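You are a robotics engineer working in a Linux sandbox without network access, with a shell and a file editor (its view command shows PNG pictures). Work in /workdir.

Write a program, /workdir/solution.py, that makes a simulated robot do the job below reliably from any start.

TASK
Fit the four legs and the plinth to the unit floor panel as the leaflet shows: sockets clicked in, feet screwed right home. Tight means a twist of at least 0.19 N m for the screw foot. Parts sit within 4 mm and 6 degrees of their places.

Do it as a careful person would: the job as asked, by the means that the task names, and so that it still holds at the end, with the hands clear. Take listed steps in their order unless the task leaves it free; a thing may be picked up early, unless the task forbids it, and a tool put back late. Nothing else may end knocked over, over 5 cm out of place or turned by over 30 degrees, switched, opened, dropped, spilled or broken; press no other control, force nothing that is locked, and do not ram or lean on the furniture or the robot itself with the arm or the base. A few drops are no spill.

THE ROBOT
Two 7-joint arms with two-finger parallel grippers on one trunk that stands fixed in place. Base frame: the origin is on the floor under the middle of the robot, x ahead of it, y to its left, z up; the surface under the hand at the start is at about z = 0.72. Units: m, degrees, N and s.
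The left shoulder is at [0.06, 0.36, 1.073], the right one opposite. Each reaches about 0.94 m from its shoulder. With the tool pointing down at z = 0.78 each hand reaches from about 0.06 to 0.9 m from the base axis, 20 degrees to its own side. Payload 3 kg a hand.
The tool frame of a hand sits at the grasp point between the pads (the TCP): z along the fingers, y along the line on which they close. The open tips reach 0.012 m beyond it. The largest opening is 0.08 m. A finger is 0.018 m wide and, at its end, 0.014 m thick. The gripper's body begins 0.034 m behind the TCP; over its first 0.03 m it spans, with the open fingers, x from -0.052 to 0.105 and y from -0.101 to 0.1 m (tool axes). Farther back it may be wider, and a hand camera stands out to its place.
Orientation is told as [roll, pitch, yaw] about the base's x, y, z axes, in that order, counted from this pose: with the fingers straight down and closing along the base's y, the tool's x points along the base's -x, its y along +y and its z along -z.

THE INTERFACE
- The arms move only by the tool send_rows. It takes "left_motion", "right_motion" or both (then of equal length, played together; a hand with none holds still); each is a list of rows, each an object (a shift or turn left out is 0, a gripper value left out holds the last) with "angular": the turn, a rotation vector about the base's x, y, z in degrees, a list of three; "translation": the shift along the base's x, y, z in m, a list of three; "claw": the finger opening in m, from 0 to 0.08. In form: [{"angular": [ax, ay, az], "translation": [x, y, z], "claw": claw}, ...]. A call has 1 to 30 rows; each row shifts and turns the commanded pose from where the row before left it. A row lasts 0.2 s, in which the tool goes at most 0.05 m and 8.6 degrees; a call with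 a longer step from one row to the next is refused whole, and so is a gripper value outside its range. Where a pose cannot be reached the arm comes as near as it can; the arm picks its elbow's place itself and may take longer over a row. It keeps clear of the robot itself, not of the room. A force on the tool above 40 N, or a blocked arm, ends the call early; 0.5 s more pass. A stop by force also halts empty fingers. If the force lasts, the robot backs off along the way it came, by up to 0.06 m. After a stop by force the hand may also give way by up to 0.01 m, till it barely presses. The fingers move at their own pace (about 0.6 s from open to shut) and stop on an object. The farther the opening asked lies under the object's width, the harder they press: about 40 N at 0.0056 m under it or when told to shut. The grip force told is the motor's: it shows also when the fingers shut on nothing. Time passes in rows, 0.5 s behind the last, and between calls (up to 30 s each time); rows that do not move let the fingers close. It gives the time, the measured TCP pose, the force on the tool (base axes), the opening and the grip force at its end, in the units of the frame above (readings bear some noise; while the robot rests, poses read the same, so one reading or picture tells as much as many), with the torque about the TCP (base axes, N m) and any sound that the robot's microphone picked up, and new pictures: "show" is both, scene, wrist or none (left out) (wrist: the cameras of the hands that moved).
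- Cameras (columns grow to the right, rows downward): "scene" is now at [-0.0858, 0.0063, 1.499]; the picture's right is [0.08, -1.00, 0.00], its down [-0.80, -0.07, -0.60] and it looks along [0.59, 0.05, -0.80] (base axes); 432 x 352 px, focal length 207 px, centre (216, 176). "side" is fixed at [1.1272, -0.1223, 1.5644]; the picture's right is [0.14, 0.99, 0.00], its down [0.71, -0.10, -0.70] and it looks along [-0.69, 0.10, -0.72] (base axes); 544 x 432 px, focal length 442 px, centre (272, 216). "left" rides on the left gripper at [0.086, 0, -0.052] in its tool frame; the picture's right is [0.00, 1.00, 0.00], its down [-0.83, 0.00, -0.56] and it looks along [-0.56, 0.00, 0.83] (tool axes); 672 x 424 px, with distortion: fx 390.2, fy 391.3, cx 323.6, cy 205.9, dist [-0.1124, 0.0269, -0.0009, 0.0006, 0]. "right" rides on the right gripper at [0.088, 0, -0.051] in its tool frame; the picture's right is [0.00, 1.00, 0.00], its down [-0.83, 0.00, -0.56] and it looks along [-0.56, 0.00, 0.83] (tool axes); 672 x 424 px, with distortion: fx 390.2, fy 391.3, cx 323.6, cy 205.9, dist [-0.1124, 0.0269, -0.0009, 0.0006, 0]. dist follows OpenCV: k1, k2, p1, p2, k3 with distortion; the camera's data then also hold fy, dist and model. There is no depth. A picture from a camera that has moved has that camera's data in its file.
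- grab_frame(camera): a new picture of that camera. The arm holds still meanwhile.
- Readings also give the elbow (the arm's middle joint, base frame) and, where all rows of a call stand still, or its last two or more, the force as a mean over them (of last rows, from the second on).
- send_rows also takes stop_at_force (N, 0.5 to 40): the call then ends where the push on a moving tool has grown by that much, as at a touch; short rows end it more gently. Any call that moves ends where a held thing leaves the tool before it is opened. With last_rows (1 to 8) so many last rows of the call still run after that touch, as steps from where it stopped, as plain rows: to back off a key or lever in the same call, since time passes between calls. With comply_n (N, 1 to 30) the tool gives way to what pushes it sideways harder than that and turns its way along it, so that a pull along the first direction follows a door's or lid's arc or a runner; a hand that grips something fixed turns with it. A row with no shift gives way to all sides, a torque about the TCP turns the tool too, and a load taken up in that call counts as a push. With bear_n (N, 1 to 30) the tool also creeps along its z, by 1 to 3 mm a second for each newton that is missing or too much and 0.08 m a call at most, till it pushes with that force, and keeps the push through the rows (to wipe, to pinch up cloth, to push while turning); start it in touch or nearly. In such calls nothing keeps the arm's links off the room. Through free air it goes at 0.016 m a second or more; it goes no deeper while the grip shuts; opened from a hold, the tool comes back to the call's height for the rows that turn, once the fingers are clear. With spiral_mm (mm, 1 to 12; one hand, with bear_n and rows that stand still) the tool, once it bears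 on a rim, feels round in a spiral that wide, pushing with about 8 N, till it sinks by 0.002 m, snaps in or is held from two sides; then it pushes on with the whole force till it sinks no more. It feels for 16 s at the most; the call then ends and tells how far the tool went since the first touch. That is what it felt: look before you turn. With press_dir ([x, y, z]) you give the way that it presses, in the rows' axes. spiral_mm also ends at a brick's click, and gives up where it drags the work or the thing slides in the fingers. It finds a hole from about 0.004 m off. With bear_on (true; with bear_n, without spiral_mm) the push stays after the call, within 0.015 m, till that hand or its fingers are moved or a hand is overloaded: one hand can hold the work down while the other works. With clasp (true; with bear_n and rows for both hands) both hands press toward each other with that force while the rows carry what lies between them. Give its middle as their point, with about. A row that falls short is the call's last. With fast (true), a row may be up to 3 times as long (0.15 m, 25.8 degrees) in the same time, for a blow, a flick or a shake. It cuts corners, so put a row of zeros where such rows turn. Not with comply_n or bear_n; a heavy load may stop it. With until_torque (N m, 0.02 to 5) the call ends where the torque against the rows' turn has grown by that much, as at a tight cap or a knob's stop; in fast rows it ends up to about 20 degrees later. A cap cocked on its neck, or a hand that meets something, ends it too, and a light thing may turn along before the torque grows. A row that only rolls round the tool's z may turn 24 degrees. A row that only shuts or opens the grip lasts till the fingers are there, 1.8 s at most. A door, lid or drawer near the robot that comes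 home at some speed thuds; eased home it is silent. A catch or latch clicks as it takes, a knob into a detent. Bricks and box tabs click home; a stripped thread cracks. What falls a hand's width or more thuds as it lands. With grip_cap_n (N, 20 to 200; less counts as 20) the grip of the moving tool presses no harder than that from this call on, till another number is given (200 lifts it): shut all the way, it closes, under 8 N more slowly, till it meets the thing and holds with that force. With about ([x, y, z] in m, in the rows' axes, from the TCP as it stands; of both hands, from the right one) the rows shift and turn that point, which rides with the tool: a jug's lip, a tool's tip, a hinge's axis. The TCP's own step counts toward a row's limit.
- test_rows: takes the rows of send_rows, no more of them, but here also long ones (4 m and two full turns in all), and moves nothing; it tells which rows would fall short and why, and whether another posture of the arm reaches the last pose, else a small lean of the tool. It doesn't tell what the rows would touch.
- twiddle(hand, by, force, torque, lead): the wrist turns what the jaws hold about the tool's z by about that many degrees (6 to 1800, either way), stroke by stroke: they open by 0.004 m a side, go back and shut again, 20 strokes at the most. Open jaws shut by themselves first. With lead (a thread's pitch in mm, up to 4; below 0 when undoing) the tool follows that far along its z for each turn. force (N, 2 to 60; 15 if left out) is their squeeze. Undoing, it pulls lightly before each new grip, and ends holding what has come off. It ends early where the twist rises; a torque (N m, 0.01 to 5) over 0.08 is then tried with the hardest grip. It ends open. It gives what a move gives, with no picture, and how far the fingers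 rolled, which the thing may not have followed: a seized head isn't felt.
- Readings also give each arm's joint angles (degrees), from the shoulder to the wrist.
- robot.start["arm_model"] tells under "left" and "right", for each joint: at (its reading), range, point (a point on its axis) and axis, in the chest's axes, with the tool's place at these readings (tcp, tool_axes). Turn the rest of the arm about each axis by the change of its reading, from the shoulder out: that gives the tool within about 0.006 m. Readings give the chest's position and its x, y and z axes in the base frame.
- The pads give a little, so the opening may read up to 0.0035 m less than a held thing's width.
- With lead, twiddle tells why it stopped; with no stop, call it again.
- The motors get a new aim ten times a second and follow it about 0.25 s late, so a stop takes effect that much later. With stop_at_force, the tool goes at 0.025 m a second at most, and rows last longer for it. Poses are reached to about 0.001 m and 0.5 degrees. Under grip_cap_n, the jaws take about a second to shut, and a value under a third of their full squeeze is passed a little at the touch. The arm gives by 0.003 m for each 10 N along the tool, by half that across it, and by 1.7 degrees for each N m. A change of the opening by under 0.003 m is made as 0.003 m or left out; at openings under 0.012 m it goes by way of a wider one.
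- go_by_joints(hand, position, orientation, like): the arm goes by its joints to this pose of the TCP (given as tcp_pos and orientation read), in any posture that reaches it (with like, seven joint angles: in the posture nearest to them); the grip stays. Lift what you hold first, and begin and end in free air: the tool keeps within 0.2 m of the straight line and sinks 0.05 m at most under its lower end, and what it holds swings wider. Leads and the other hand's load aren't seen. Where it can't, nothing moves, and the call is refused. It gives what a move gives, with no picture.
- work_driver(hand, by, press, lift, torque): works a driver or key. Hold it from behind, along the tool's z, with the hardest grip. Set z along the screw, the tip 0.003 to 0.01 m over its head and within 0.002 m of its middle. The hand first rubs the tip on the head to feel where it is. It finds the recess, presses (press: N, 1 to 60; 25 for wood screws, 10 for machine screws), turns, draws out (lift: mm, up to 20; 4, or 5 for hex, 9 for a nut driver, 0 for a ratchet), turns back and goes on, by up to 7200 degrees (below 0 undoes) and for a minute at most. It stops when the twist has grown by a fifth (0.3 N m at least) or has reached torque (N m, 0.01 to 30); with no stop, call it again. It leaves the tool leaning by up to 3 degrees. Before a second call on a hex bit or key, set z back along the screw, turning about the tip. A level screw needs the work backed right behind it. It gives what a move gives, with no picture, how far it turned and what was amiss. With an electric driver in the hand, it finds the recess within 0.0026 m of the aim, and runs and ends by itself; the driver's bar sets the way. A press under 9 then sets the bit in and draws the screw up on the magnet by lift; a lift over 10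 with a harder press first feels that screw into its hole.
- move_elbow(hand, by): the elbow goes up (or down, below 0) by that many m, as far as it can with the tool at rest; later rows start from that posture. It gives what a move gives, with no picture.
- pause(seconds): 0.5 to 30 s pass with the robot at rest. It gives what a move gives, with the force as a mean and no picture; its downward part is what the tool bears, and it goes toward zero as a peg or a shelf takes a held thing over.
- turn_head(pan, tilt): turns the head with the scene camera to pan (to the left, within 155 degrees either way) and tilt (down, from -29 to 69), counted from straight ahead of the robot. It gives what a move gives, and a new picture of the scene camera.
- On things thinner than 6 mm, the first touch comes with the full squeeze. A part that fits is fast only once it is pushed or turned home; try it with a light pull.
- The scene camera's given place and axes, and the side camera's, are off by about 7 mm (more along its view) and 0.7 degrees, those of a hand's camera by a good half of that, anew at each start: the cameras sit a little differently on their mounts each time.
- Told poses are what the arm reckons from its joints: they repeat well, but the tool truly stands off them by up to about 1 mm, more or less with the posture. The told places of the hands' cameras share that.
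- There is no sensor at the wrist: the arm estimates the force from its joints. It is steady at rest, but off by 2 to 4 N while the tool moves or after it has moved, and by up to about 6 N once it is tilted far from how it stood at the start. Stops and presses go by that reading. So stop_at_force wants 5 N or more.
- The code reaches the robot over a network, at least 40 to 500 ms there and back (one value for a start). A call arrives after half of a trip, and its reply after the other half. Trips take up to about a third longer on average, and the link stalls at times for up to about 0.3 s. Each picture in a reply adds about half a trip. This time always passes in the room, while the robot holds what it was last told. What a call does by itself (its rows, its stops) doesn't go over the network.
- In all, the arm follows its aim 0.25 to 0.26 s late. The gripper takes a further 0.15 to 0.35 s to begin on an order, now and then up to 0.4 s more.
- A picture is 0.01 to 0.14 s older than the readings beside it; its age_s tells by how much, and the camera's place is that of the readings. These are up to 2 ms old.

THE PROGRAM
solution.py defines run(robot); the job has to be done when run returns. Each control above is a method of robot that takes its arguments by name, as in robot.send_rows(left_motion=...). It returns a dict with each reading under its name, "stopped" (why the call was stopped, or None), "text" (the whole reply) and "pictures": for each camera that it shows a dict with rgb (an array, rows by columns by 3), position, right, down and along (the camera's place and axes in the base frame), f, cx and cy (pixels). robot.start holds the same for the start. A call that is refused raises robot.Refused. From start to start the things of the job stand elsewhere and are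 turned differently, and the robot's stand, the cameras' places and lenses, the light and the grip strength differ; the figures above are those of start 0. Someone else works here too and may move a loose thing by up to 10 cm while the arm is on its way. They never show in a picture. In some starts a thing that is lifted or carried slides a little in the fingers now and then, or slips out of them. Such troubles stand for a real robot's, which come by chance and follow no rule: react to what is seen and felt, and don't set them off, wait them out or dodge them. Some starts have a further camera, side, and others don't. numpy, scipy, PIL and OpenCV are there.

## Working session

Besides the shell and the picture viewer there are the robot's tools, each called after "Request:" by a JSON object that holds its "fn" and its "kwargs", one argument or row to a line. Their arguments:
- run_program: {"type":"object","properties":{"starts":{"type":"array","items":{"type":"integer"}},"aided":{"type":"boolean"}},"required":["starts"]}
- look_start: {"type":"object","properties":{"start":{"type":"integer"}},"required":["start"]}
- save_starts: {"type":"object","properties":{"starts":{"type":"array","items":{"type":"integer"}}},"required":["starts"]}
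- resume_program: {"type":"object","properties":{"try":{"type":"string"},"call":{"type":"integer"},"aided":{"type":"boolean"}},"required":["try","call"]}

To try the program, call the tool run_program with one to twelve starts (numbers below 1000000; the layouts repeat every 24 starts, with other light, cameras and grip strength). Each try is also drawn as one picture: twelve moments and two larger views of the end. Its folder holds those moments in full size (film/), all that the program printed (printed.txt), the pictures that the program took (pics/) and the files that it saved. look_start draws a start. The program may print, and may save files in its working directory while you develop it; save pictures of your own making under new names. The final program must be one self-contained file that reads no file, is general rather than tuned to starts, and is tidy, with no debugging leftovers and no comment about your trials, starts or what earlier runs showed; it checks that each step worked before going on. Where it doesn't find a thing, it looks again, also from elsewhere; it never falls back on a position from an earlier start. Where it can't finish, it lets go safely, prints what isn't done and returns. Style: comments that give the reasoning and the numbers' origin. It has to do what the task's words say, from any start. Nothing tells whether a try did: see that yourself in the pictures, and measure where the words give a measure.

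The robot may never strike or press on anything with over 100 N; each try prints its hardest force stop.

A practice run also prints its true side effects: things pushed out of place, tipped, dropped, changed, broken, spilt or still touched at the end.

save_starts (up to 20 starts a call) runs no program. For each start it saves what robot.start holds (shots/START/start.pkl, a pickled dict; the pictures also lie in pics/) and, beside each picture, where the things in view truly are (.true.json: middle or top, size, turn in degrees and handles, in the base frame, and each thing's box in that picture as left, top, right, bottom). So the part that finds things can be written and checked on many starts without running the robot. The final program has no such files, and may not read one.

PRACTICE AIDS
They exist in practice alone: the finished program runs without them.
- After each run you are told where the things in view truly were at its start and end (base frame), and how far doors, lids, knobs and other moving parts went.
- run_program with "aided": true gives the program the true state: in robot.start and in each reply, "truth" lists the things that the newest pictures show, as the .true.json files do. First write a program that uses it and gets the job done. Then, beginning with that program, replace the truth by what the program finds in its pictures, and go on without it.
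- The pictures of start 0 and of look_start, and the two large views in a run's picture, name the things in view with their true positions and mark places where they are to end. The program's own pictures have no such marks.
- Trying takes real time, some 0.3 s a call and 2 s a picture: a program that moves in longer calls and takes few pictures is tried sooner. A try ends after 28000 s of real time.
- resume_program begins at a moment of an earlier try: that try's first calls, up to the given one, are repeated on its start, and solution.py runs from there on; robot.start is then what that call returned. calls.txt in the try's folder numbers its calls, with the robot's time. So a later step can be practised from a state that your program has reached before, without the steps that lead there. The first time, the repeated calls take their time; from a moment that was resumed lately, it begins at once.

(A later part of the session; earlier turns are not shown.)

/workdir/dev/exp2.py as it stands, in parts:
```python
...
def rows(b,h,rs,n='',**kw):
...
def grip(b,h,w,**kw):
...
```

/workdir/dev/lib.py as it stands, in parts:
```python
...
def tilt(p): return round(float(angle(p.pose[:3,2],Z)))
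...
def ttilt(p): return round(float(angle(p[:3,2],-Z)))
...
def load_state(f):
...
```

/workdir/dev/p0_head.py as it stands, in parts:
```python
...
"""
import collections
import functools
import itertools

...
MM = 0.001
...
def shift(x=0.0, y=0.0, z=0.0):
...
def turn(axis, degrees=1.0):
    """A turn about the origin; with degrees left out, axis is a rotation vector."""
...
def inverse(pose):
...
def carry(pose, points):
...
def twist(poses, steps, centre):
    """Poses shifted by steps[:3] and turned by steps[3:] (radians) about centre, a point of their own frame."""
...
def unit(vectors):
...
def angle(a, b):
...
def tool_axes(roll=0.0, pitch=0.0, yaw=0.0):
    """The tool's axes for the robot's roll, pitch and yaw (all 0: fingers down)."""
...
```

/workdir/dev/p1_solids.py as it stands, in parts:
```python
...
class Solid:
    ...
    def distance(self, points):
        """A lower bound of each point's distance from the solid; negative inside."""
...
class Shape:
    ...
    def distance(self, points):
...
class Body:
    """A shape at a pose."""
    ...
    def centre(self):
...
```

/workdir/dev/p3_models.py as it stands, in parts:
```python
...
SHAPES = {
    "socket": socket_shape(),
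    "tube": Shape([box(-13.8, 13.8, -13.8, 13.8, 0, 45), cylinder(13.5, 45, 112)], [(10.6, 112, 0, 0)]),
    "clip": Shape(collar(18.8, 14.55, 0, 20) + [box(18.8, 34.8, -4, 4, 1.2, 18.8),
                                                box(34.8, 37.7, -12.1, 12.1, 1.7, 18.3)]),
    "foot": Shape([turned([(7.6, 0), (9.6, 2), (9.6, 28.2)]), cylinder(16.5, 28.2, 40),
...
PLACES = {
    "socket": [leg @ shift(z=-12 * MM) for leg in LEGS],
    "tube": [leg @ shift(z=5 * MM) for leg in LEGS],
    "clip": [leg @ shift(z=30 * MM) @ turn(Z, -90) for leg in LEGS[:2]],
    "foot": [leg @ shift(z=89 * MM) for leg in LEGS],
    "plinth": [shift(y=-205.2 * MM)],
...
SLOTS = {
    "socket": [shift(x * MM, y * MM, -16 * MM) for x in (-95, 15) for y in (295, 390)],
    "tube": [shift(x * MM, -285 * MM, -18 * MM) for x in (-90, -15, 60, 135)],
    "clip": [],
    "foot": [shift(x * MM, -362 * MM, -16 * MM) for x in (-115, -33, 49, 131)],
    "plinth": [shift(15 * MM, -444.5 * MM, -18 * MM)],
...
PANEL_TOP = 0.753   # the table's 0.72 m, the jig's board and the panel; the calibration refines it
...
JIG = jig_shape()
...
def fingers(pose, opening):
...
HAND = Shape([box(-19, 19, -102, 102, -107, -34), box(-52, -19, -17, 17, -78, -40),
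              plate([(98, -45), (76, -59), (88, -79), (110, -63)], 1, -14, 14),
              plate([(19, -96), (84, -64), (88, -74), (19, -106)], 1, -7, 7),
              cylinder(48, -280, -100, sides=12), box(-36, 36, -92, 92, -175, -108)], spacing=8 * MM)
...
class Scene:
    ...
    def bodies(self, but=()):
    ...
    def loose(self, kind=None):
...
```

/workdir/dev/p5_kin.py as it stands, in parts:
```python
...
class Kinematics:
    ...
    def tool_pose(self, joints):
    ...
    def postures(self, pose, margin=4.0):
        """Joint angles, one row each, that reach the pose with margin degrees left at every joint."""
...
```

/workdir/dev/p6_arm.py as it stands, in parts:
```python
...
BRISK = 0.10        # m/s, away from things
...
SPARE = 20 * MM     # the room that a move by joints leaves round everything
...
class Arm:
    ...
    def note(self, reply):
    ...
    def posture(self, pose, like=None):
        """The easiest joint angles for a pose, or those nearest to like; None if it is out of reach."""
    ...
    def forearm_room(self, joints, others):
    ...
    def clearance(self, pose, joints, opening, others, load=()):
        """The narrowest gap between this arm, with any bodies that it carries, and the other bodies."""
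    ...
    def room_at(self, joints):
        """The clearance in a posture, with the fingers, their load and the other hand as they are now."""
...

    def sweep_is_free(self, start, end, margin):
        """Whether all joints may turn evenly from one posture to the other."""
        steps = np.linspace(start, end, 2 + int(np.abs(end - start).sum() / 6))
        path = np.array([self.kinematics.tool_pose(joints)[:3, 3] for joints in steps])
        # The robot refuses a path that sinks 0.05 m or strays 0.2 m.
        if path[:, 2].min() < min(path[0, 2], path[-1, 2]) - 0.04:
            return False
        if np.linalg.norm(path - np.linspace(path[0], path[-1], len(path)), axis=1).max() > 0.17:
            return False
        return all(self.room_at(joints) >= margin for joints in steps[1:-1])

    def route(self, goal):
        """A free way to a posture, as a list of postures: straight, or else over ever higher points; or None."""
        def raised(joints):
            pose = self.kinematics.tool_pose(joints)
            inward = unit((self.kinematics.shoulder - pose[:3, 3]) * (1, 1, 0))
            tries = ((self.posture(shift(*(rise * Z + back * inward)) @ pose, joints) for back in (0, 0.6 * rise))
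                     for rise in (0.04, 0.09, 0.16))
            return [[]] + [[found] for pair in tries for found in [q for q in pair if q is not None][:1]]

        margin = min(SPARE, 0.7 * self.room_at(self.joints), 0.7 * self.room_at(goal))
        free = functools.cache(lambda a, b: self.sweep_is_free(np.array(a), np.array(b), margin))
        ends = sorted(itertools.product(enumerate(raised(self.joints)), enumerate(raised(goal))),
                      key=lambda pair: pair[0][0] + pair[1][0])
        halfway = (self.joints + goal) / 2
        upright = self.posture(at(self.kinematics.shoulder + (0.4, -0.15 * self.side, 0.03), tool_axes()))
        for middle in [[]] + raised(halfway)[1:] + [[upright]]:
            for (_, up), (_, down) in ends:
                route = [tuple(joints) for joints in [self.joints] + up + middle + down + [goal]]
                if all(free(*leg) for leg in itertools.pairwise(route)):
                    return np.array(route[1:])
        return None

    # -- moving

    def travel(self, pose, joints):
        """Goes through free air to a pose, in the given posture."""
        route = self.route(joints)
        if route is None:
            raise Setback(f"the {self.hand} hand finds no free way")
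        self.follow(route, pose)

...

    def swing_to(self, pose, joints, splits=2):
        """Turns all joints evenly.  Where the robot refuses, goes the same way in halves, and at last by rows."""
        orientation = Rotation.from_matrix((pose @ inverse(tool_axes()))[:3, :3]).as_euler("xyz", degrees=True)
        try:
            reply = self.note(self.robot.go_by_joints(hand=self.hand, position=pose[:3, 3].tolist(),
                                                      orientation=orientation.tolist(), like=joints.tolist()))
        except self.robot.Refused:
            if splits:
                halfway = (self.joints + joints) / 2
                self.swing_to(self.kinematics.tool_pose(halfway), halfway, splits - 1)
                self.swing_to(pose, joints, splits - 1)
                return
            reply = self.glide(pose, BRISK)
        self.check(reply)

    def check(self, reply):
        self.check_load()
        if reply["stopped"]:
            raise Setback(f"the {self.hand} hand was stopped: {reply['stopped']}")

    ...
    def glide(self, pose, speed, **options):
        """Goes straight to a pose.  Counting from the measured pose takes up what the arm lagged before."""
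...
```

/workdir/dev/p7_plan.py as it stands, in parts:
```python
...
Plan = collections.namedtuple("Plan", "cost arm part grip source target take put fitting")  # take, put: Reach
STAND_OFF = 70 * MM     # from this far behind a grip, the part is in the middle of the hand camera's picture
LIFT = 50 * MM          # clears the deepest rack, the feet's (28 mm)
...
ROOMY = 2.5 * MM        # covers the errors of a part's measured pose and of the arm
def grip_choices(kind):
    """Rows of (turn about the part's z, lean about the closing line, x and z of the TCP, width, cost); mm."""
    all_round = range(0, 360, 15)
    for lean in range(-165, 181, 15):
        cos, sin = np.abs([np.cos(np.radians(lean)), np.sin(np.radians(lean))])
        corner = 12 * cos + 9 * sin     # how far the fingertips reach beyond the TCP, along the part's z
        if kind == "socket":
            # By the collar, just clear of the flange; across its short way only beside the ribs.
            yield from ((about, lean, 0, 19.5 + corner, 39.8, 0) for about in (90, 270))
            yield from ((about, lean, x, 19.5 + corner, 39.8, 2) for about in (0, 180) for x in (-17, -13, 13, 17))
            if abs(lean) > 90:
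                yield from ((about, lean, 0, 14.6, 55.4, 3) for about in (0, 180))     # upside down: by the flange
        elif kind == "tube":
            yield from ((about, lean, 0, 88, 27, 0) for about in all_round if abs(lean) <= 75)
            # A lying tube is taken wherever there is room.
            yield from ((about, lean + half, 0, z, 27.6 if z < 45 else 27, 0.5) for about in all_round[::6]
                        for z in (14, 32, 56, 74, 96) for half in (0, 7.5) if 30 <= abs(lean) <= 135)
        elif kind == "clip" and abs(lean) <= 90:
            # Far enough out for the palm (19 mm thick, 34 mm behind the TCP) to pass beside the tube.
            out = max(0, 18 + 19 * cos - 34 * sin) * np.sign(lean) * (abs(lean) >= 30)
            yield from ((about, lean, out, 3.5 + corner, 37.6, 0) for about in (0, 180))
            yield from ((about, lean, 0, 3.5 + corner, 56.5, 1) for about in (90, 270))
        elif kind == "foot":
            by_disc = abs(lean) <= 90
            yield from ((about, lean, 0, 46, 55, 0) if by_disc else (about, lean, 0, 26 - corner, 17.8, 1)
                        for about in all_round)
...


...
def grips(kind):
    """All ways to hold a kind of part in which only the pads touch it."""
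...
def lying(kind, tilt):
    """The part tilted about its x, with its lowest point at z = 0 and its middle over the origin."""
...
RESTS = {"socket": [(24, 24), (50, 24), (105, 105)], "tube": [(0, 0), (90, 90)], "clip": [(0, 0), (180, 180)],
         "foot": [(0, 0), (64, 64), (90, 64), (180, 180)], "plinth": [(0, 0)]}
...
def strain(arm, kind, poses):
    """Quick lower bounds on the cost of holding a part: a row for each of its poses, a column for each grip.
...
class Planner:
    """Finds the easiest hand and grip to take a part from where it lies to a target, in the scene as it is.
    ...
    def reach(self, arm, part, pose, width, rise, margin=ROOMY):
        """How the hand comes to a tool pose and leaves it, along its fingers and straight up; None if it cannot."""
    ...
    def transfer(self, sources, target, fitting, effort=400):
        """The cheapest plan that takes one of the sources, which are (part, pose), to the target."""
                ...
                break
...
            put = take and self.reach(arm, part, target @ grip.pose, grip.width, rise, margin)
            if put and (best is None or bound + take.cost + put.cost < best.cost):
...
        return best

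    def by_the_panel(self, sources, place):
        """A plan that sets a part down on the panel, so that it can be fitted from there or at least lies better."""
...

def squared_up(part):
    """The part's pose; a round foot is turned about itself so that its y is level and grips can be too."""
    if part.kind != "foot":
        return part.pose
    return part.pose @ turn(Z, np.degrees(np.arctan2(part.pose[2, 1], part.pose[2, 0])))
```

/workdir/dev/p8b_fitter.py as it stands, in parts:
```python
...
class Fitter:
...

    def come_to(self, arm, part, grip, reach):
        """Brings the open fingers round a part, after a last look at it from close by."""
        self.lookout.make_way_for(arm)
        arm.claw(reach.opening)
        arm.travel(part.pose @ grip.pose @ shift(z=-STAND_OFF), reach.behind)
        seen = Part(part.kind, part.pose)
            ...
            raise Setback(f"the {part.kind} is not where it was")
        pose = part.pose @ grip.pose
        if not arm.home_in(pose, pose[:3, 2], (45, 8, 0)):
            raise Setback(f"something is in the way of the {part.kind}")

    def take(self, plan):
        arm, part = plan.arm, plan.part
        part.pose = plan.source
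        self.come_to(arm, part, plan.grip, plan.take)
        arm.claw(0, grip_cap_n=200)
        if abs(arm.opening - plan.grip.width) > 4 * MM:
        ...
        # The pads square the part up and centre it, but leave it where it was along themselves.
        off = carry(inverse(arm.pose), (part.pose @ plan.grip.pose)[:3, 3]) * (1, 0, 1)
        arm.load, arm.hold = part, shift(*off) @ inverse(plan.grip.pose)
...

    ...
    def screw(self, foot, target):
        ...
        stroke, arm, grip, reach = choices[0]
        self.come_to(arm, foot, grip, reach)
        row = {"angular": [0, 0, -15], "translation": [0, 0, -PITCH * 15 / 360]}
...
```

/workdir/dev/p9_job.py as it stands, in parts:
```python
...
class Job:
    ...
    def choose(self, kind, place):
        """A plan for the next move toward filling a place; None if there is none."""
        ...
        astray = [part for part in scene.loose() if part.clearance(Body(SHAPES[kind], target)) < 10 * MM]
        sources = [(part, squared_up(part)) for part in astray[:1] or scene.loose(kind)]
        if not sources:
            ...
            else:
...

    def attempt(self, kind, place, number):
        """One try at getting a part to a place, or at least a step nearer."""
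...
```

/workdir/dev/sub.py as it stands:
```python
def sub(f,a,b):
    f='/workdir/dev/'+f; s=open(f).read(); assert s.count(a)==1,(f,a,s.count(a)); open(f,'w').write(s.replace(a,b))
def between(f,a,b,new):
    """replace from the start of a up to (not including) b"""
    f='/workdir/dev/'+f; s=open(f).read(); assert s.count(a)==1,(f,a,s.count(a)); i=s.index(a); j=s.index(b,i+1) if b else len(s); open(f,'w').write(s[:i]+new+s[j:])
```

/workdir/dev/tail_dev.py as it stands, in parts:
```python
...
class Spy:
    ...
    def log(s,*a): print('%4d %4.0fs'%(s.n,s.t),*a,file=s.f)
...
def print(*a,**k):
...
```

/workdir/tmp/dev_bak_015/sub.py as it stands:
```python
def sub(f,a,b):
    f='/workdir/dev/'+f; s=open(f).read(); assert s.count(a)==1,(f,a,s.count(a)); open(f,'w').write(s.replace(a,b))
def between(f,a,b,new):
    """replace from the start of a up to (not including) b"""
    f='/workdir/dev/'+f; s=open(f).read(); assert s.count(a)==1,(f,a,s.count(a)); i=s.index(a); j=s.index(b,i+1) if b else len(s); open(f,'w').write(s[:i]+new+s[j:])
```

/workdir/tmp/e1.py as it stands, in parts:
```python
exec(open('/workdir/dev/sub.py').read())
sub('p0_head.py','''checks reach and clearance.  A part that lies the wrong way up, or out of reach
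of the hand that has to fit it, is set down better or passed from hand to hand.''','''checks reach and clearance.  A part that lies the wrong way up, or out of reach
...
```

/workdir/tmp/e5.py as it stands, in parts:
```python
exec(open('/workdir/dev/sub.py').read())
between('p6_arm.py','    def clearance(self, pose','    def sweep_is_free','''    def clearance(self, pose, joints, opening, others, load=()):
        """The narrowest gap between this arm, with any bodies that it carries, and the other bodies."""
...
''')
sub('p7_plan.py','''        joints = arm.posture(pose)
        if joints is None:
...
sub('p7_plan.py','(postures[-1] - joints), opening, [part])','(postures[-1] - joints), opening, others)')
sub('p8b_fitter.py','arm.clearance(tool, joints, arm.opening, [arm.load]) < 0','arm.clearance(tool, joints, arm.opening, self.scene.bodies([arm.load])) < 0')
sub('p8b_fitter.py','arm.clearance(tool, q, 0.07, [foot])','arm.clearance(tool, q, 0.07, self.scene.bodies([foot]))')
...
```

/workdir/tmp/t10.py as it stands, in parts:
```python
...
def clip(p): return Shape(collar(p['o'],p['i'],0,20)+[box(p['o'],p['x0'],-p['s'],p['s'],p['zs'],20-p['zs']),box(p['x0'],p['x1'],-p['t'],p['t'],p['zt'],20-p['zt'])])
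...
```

```bash
cd /workdir; cat > tmp/e6.py <<'E'
exec(open('/workdir/dev/sub.py').read())
between('p6_arm.py','    def sweep_is_free','    # -- moving','''    def sweep_is_free(self, start, end, margin):
        """Whether all joints may turn evenly from one posture to the other."""
        steps = np.linspace(start, end, 2 + int(np.abs(end - start).sum() / 6))
        path = np.array([self.kinematics.tool_pose(joints)[:3, 3] for joints in steps])
        # Only the bench is modelled, so the hand may swing wide only where it is well above table height.
        wide = np.linalg.norm(path - np.linspace(path[0], path[-1], len(path)), axis=1)
        if np.any(wide > 0.17 + np.maximum(0, path[:, 2] - PANEL_TOP - 0.15)):
            return False
        if path[:, 2].min() < min(path[0, 2], path[-1, 2]) - 0.04:
            return False
        return all(self.room_at(joints) >= margin for joints in steps[1:-1])

    def route(self, goal):
        """A free way to a posture, as a list of postures: straight, or else over ever higher points; or None."""
        def raised(joints):
            pose = self.kinematics.tool_pose(joints)
            inward = unit((self.kinematics.shoulder - pose[:3, 3]) * (1, 1, 0))
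            tries = ((self.posture(shift(*(rise * Z + back * inward)) @ pose, joints) for back in (0, 0.6 * rise))
                     for rise in (0.04, 0.09, 0.16))
            return [[]] + [[found] for pair in tries for found in [q for q in pair if q is not None][:1]]

        def middles():
            halfway = (self.joints + goal) / 2
            yield from raised(halfway)
            low, high = self.kinematics.low + 10, self.kinematics.high - 10
            for joints in np.clip(np.random.default_rng(0).normal(halfway, 30, (150, 7)), low, high):
                x, y, z = self.kinematics.tool_pose(joints)[:3, 3]
                if x > 0.3 and abs(y) < 0.6 and 0.2 < z - PANEL_TOP < 0.5:
                    yield [joints]

        margin = min(SPARE, 0.7 * self.room_at(self.joints), 0.7 * self.room_at(goal))
        free = functools.cache(lambda a, b: self.sweep_is_free(np.array(a), np.array(b), margin))
        ends = sorted(itertools.product(enumerate(raised(self.joints)), enumerate(raised(goal))),
                      key=lambda pair: pair[0][0] + pair[1][0])
        for middle in middles():
            for (_, up), (_, down) in ends:
                route = [tuple(joints) for joints in [self.joints] + up + middle + down + [goal]]
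                if all(free(*leg) for leg in itertools.pairwise(route)):
                    return np.array(route[1:])
        return None

''')
between('p6_arm.py','    def swing_to','    def check(self','''    def swing_to(self, pose, joints, splits=3):
        """Turns all joints evenly.  What the robot would not do in one go is done in halves, and at last by rows."""
        halfway = (self.joints + joints) / 2
        middle = self.kinematics.tool_pose(halfway)
        # The robot keeps the tool within 0.2 m of the straight line.
        if np.linalg.norm((middle - (self.pose + pose) / 2)[:3, 3]) < 0.15:
            orientation = Rotation.from_matrix((pose @ inverse(tool_axes()))[:3, :3]).as_euler("xyz", degrees=True)
            with contextlib.suppress(self.robot.Refused):
                self.check(self.note(self.robot.go_by_joints(hand=self.hand, position=pose[:3, 3].tolist(),
                                                             orientation=orientation.tolist(), like=joints.tolist())))
                return
        if splits:
            self.swing_to(middle, halfway, splits - 1)
            self.swing_to(pose, joints, splits - 1)
        else:
            self.check(self.glide(pose, BRISK))

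''')
sub('p0_head.py','import collections\n','import collections\nimport contextlib\n')
sub('p7_plan.py','''            if put and (best is None or bound + take.cost + put.cost < best.cost):
                best = Plan(bound + take.cost + put.cost, arm, part, grip, source, target, take, put, fitting)
''','''            if put:
                cost = bound + take.cost + put.cost + np.sum(((put.above - take.above) / 200) ** 2)
                if best is None or cost < best.cost:
                    best = Plan(cost, arm, part, grip, source, target, take, put, fitting)
''')
E
python3 tmp/e6.py; python3 tmp/t13.py | grep -v rest
cat > dev/mc.py <<'E'
exec(open('/workdir/dev/lib.py').read())
def states():
    o={}
    for f in sorted(glob.glob('/workdir/runs/0*/state_socket0.pkl')):
        if int(f.split('/')[3][:3])>=15: o[int(f.split('start')[1].split('/')[0])%24]=f
    return o
def order(): return [(k,p) for k,ps in PLACES.items() for p in (ps[2:]+ps[:2] if k in('tube','foot') else ps)]
def settle(kind,target):
    t=angle(target[:3,2],Z); a,b=min(RESTS[kind],key=lambda r:abs(r[0]-t))
    if a==b: return target
    ax=unit(np.cross(Z,target[:3,2])); c=carry(target,SHAPES[kind].centre); low=carry(target,SHAPES[kind].corners)[:,2].min()
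    p=turn(ax,b-a)@target; p=shift(*(c-carry(p,SHAPES[kind].centre)))@p; return shift(z=low-carry(p,SHAPES[kind].corners)[:,2].min())@p
def simulate(job,kind,place,log):
    sc=job.scene
    for n in range(6):
        p=job.choose(kind,place)
        if not p: return 'noplan'
        arm=p.arm
        for o in sc.arms:
            if o is not arm:
                q=o.posture(o.rest)
                if np.abs(o.joints-q).max()>5 and o.route(q) is None: log.append('NOPARK')
                o.joints,o.pose=q,o.rest
        arm.opening=p.take.opening
        if arm.route(p.take.behind) is None: log.append('NOWAY1')
        arm.joints=p.take.above; arm.load=p.part; arm.hold=inverse(p.grip.pose); arm.opening=p.grip.width
        if arm.route(p.put.above) is None: log.append('NOWAY2')
        arm.load=None; arm.joints=p.put.behind; arm.pose=arm.kinematics.tool_pose(arm.joints); arm.opening=p.put.opening
        if p.fitting: p.part.place=place; p.part.pose=sc.bench@place; return None
        log.append('v'+p.part.kind[0]); p.part.pose=settle(p.part.kind,p.target)
    return 'loop'
def skip_to(job,kind,keep):
    """fit everything before, and all others of this kind, by magic; returns the place left for keep"""
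    sc=job.scene
    for k,place in order():
        rest=[p for p in sc.loose(k) if p is not keep]
        if k==kind and not rest: return place
        rest[0].place=place; rest[0].pose=sc.bench@place
def support(sc,xy):
    for z in np.arange(14,-34,-1)*MM:
        if JIG.distance(carry(inverse(sc.bench),np.r_[xy,sc.bench[2,3]+z]))<0: return z
    return -1
def in_rack(sc,p): return any(np.linalg.norm((sc.bench@s-p.pose)[:3,3])<.01 for s in SLOTS[p.kind])
def moved_case(seed,S):
    r=np.random.default_rng(seed); s=list(S)[seed%len(S)]; job=load_state(S[s]); sc=job.scene
    c=[p for p in sc.parts if not in_rack(sc,p)]; p=c[r.integers(len(c))]; place=skip_to(job,p.kind,p); p0=p.pose; c0=p.centre
    for _ in range(200):
        a=r.uniform(0,7); d=r.uniform(.04,.1)
        p.pose=twist(p0,np.r_[d*np.cos(a),d*np.sin(a),0,0,0,r.uniform(-.5,.5)],p.shape.centre)
        low=carry(p.pose,p.shape.corners)[:,2].min()-sc.bench[2,3]
        if abs(support(sc,p.centre[:2])-low)<.004 and all(p.clearance(b)>(-.002 if b.shape is JIG else .01) for b in sc.bodies([p])): return s,job,p,place
def dropped_case(seed,S):
    r=np.random.default_rng(seed); s=list(S)[seed%len(S)]; job=load_state(S[s]); sc=job.scene
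    c=[p for p in sc.parts if p.kind!='plinth']; p=c[r.integers(len(c))]; place=skip_to(job,p.kind,p); c0=p.centre; c1=(sc.bench@place)[:3,3]
    for _ in range(300):
        xy=(c0+(c1-c0)*r.uniform(0,1)**2)[:2]+r.normal(0,.05,2); z=support(sc,xy)
        tl=RESTS[p.kind][r.integers(len(RESTS[p.kind]))][1]
        if p.kind=='tube': tl=90
        p.pose=shift(*xy,sc.bench[2,3]+z+.001)@turn(Z,r.uniform(0,360))@lying(p.kind,tl)
        if z>-.5 and all(p.clearance(b)>(-.002 if b.shape is JIG else .001) for b in sc.bodies([p])): return s,job,p,place
if __name__=='__main__':
    S=states(); mode=sys.argv[1]; bad=n=0
    if mode=='full':
        for s in list(S)[int(sys.argv[2])::2]:
            job=load_state(S[s]); log=[]; t=time.time()
            for k,place in order():
                e=simulate(job,k,place,log)
                if e: log.append(k+' '+e); break
            print(s,*log,'%.0fs'%(time.time()-t),flush=True)
    else:
        for seed in (range(*map(int,sys.argv[2].split(':'))) if ':' in sys.argv[2] else map(int,sys.argv[2].split(','))):
            case=(moved_case if mode=='move' else dropped_case)(seed,S)
            if not case: continue
            s,job,p,place=case; log=[]; t=time.time(); d='%d/L%d %s t%d at %s r%.2f'%(seed,s,p.kind,tilt(p),(carry(inverse(job.scene.bench),p.centre)*1000).round().astype(int),min(np.linalg.norm((p.centre-a.kinematics.shoulder)[:2]) for a in job.scene.arms))
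            e=simulate(job,p.kind,place,log); n+=1; bad+=bool(e)
            if e or any('NO' in x for x in log) or ',' in sys.argv[2]: print(d,e,*log,'%.0fs'%(time.time()-t),flush=True)
        print(mode,'failed',bad,'of',n)
E
(timeout 550 python3 dev/mc.py move 0:120 > tmp/o1 2>&1 &  timeout 550 python3 dev/mc.py drop 0:120 > tmp/o2 2>&1; wait); cat tmp/o1 tmp/o2
```

```text
  to 1 0.1s
  carry 2 0.1s room 30 29
  to 1 0.1s
  carry 2 0.2s room 30 29
  to 2 0.2s
  carry 2 0.4s room 3 27
  to 1 0.1s
  carry 2 1.1s room 30 27
30/L8 clip t180 at [165 216  -9] r0.73 noplan 3s
59/L4 foot t179 at [ 323 -377   -7] r0.89 noplan 8s
79/L9 clip t29 at [263 491 -17] r0.89 noplan 1s
86/L11 tube t91 at [ 294 -275  -20] r0.68 noplan 17s
move failed 4 of 119
25/L2 foot t64 at [  17 -381   31] r0.58 noplan 11s
```

```bash
cd /workdir; cat > tmp/why.py <<'E'
import sys; A=sys.argv[1:]; __name__='x'
exec(open('/workdir/dev/mc.py').read())
from collections import Counter
S=states()
for seed in map(int,A[1].split(',')):
    s,job,t,place=(moved_case if A[0]=='move' else dropped_case)(seed,S); sc=job.scene; src=squared_up(t); C=Counter(); P=Planner(sc,-MM); good=[]
    for arm in sc.arms:
        st=strain(arm,t.kind,[src])[0]
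        for g in np.flatnonzero(np.isfinite(st)):
            G=grips(t.kind)[g]; pose=src@G.pose; q=arm.posture(pose)
            if q is None: C['noIK']+=1; continue
            o=[]
            for b in sc.bodies([t]):
                c=[Body(HAND,pose).clearance(b),fingers(pose,G.width+.01).clearance(b),arm.forearm_room(q,[b])]
                if min(c)<-.001: o.append(getattr(b,'kind','jig')+'HFA'[np.argmin(c)])
            if not o: o=['OK' if P.reach(arm,t,pose,G.width,LIFT,-MM) else 'path']
            if o==['OK']: good.append((ttilt(pose),round(angle(G.pose[:3,2],-Z))))
            C[' '.join(sorted(set(o)))]+=1
    print(seed,t.kind,tilt(t),C.most_common(8),C['OK'],C['path'],good[:6])
E
python3 tmp/why.py move 30,59,79,86; python3 tmp/why.py drop 25
```

```text
30 clip 180 [('jigF leafletH', 21), ('jigF socketH tubeH', 11), ('jigF tubeH', 10), ('noIK', 6), ('jigH socketH tubeA tubeH', 5), ('jigH socketH tubeH', 4), ('jigF socketF tubeH', 4), ('jigF leafletH tubeH', 2)] 0 0 []
59 foot 179 [('noIK', 26)] 0 0 []
79 clip 29 [('noIK', 15), ('jigH', 1), ('path', 1)] 0 1 []
86 tube 91 [('leafletH', 189), ('noIK', 63), ('jigF leafletH', 35), ('jigH leafletH tubeA', 21), ('leafletH tubeA', 17), ('jigH leafletH', 12), ('jigH leafletH socketA tubeA', 6), ('leafletH socketA tubeA', 6)] 0 0 []
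25 foot 64 [('plinthH', 29), ('plinthF', 20), ('jigF plinthH', 15), ('noIK', 7), ('jigH plinthH', 4), ('jigF', 4), ('plinthA', 2), ('jigF plinthH tubeA', 1)] 0 0 []
```

```bash
cd /workdir; cat > tmp/e7.py <<'E'
exec(open('/workdir/dev/sub.py').read())
sub('p7_plan.py','''                        for z in (14, 32, 56, 74, 96) for half in (0, 7.5) if 30 <= abs(lean) <= 135)
''','''                        for z in (14, 32, 56, 74, 96) for half in (0, 7.5) if 30 <= abs(lean) <= 135)
            yield from ((about, lean, 0, z, 27, 1) for about in all_round if about % 90
                        for z in (62, 100) if 45 <= abs(lean) <= 120)
''')
between('p7_plan.py','def squared_up',None,'''def squared_up(part):
    """The part's pose; a round foot is turned about itself so that its y is level and grips can be too."""
    if part.kind != "foot":
        return part.pose
    return part.pose @ turn(Z, np.degrees(np.arctan2(part.pose[2, 1], part.pose[2, 0])))


def swivelled(part, degrees):
    """The pose into which closing fingers turn a part that they meet at a slant."""
    return twist(squared_up(part), np.radians([0, 0, 0, 0, 0, degrees]), part.shape.centre)


''')
sub('p7_plan.py','''            take = self.reach(arm, part, source @ grip.pose, grip.width, LIFT, self.margin)
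''','''            take = self.reach(arm, part, source @ grip.pose, grip.width, LIFT, self.margin)
            if take and fingers(source @ grip.pose, take.opening).clearance(part) < MM:
                continue
''')
sub('p7_plan.py','''        for part, source in''','''        for part, source in''') if 0 else None
between('p9_job.py','        sources = [(part, squared_up','    def attempt','''        parts = astray[:1] or scene.loose(kind)
        if not parts:
            return None
        # Where parts lie close together, the guarded approach has to make up for a lack of room.
        for margin, slants in ((ROOMY, (0,)), (0.5 * MM, (0,)), (ROOMY, (-25, -12, 12, 25)), (-MM, (0, -18, 18))):
            planner = Planner(scene, margin)
            sources = [(part, swivelled(part, slant)) for part in parts for slant in slants]
            if parts[0].kind == kind:
                plan = planner.transfer(sources, target, True) or planner.by_the_panel(sources, target)
            else:
                plan = planner.by_the_panel(sources, scene.bench @ PLACES[parts[0].kind][0])
            if plan:
                return plan
        return None

''')
sub('p8b_fitter.py','''        part.pose = plan.source
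        self.come_to(arm, part, plan.grip, plan.take)
''','''        approach = inverse(part.pose) @ plan.source @ plan.grip.pose
        self.come_to(arm, part, approach, plan.take)
''')
sub('p8b_fitter.py','(part.pose @ plan.grip.pose)[:3, 3])','(part.pose @ approach)[:3, 3])')
sub('p8b_fitter.py','''    def come_to(self, arm, part, grip, reach):
        """Brings the open fingers round a part, after a last look at it from close by."""''','''    def come_to(self, arm, part, approach, reach):
        """Brings the open fingers to a pose in the part's frame, after a last look at it from close by."""''')
sub('p8b_fitter.py','part.pose @ grip.pose @ shift(z=-STAND_OFF)','part.pose @ approach @ shift(z=-STAND_OFF)')
sub('p8b_fitter.py','pose = part.pose @ grip.pose\n','pose = part.pose @ approach\n')
sub('p8b_fitter.py','self.come_to(arm, foot, grip, reach)','self.come_to(arm, foot, grip.pose, reach)')
E
python3 tmp/e7.py; cat > tmp/t12.py <<'E'
__name__='x'
exec(open('/workdir/dev/mc.py').read())
for yaw in (168,-12,10):
    job=load_state('/workdir/runs/018_start9/state_tube1.pkl'); sc=job.scene; t=sc.loose('tube')[0]
    t.pose=turn(Z,yaw)@t.pose; t.pose=shift(*((.937,-.102,.734)-t.centre))@t.pose; log=[]; t0=time.time()
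    print(yaw,simulate(job,'tube',PLACES['tube'][1],log),log,time.time()-t0)
E
python3 tmp/t12.py & python3 dev/mc.py move 30,86,79; python3 dev/mc.py drop 25,26; wait
```

```text
30/L8 clip t180 at [165 216  -9] r0.73 None vc 9s
86/L11 tube t91 at [ 294 -275  -20] r0.68 noplan 47s
168 noplan [] 25.899249792099
-12 noplan [] 15.507720470428467
10 noplan [] 15.579933166503906
79/L9 clip t29 at [263 491 -17] r0.89 noplan 2s
move failed 2 of 3
25/L2 foot t64 at [  17 -381   31] r0.58 noplan 15s
26/L3 tube t90 at [-131 -125   14] r0.39 None 3s
drop failed 1 of 2
```

```bash
cd /workdir; cat > tmp/t14.py <<'E'
__name__='x'
exec(open('/workdir/dev/mc.py').read())
for yaw in (168,-12):
    job=load_state('/workdir/runs/018_start9/state_tube1.pkl'); sc=job.scene; t=sc.loose('tube')[0]
    t.pose=turn(Z,yaw)@t.pose; t.pose=shift(*((.937,-.102,.734)-t.centre))@t.pose; arm=sc.arms[1]; R=[]
    for sl in (0,-12,12,-25,25):
        src=swivelled(t,sl); st=strain(arm,'tube',[src])[0]
        for g in np.flatnonzero(np.isfinite(st)):
            G=grips('tube')[g]; pose=src@G.pose; q=arm.posture(pose)
            if q is None: continue
            B=sc.bodies([t]); h=min(min(Body(HAND,pose).clearance(b),fingers(pose,.038).clearance(b)) for b in B)
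            if h<0: continue
            fa=max(arm.forearm_room(o,B) for o in arm.kinematics.postures(pose))
            R.append((round(fa*1000),round(arm.forearm_room(q,B)*1000),round(h*1000),sl,ttilt(pose),(G.pose[:3,3]*1000).round().tolist(),q.round().tolist(),Planner(sc).reach(arm,t,pose,G.width,LIFT,-MM) is not None))
    print(yaw,len(R),*sorted(R)[::-1][:6],sep='\n')
E
python3 tmp/t14.py
```

```text
168
5
(13, -10, 4, -12, 30, [7.0, -0.0, 100.0], [17.0, 87.0, -0.0, 35.0, -2.0, 28.0, -173.0], False)
(4, -16, 3, -12, 38, [6.0, -0.0, 101.0], [17.0, 83.0, -1.0, 46.0, -5.0, 13.0, -170.0], False)
(0, -17, 4, 0, 30, [7.0, -0.0, 100.0], [12.0, 89.0, 11.0, 32.0, -5.0, 30.0, -191.0], False)
(-7, -28, 3, 0, 38, [6.0, -0.0, 101.0], [7.0, 85.0, 17.0, 45.0, -14.0, 15.0, -188.0], False)
(-50, -50, 3, 12, 38, [6.0, -0.0, 101.0], [-2.0, 94.0, 44.0, 36.0, -34.0, 25.0, -203.0], False)
-12
8
(16, -10, 4, -12, 30, [7.0, 0.0, 10.0], [17.0, 86.0, -0.0, 36.0, -7.0, 29.0, -170.0], False)
(10, -12, 4, 0, 30, [7.0, 0.0, 10.0], [12.0, 86.0, 10.0, 36.0, -9.0, 29.0, -188.0], False)
(6, -15, 4, -12, 37, [6.0, 0.0, 9.0], [18.0, 82.0, -3.0, 47.0, -7.0, 14.0, -167.0], False)
(3, -16, 0, -12, 37, [3.0, 0.0, 12.0], [18.0, 84.0, -3.0, 44.0, -8.0, 15.0, -167.0], False)
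(2, -29, 0, 0, 37, [3.0, 0.0, 12.0], [8.0, 85.0, 15.0, 44.0, -17.0, 16.0, -185.0], False)
(1, -23, 4, 0, 37, [6.0, 0.0, 9.0], [8.0, 83.0, 14.0, 47.0, -16.0, 14.0, -185.0], False)
```

```bash
cd /workdir; ls; ls dev; wc -l dev/p[0-9]*.py; cat dev/build.sh; cat dev/cfg.json; nproc
```

```text
dev
pics
runs
shots
solution.py
start0
tmp
build.sh
cfg.json
exp2.py
exp3.py
exp4.py
explib.py
lib.py
mc.py
p0_head.py
p1_solids.py
p2_view.py
p3_models.py
p4a_seeing.py
p4b_bench.py
p5_kin.py
p6_arm.py
p7_plan.py
p8a_lookout.py
p8b_fitter.py
p9_job.py
sub.py
tail_data.py
tail_dev.py
tail_x.py
  102 dev/p0_head.py
  191 dev/p1_solids.py
   60 dev/p2_view.py
  147 dev/p3_models.py
  265 dev/p4a_seeing.py
   89 dev/p4b_bench.py
   92 dev/p5_kin.py
  220 dev/p6_arm.py
  220 dev/p7_plan.py
   86 dev/p8a_lookout.py
  299 dev/p8b_fitter.py
  103 dev/p9_job.py
 1874 total
#!/bin/bash
# build.sh [tail.py]: solution.py from the pieces (+ optional development tail)
cd /workdir; cat dev/p[0-9]*.py $1 > solution.py; python3 -c "import ast;ast.parse(open('solution.py').read())" && wc -l solution.py
{"views":1,"limit":5400,"quiet":1}
2
```

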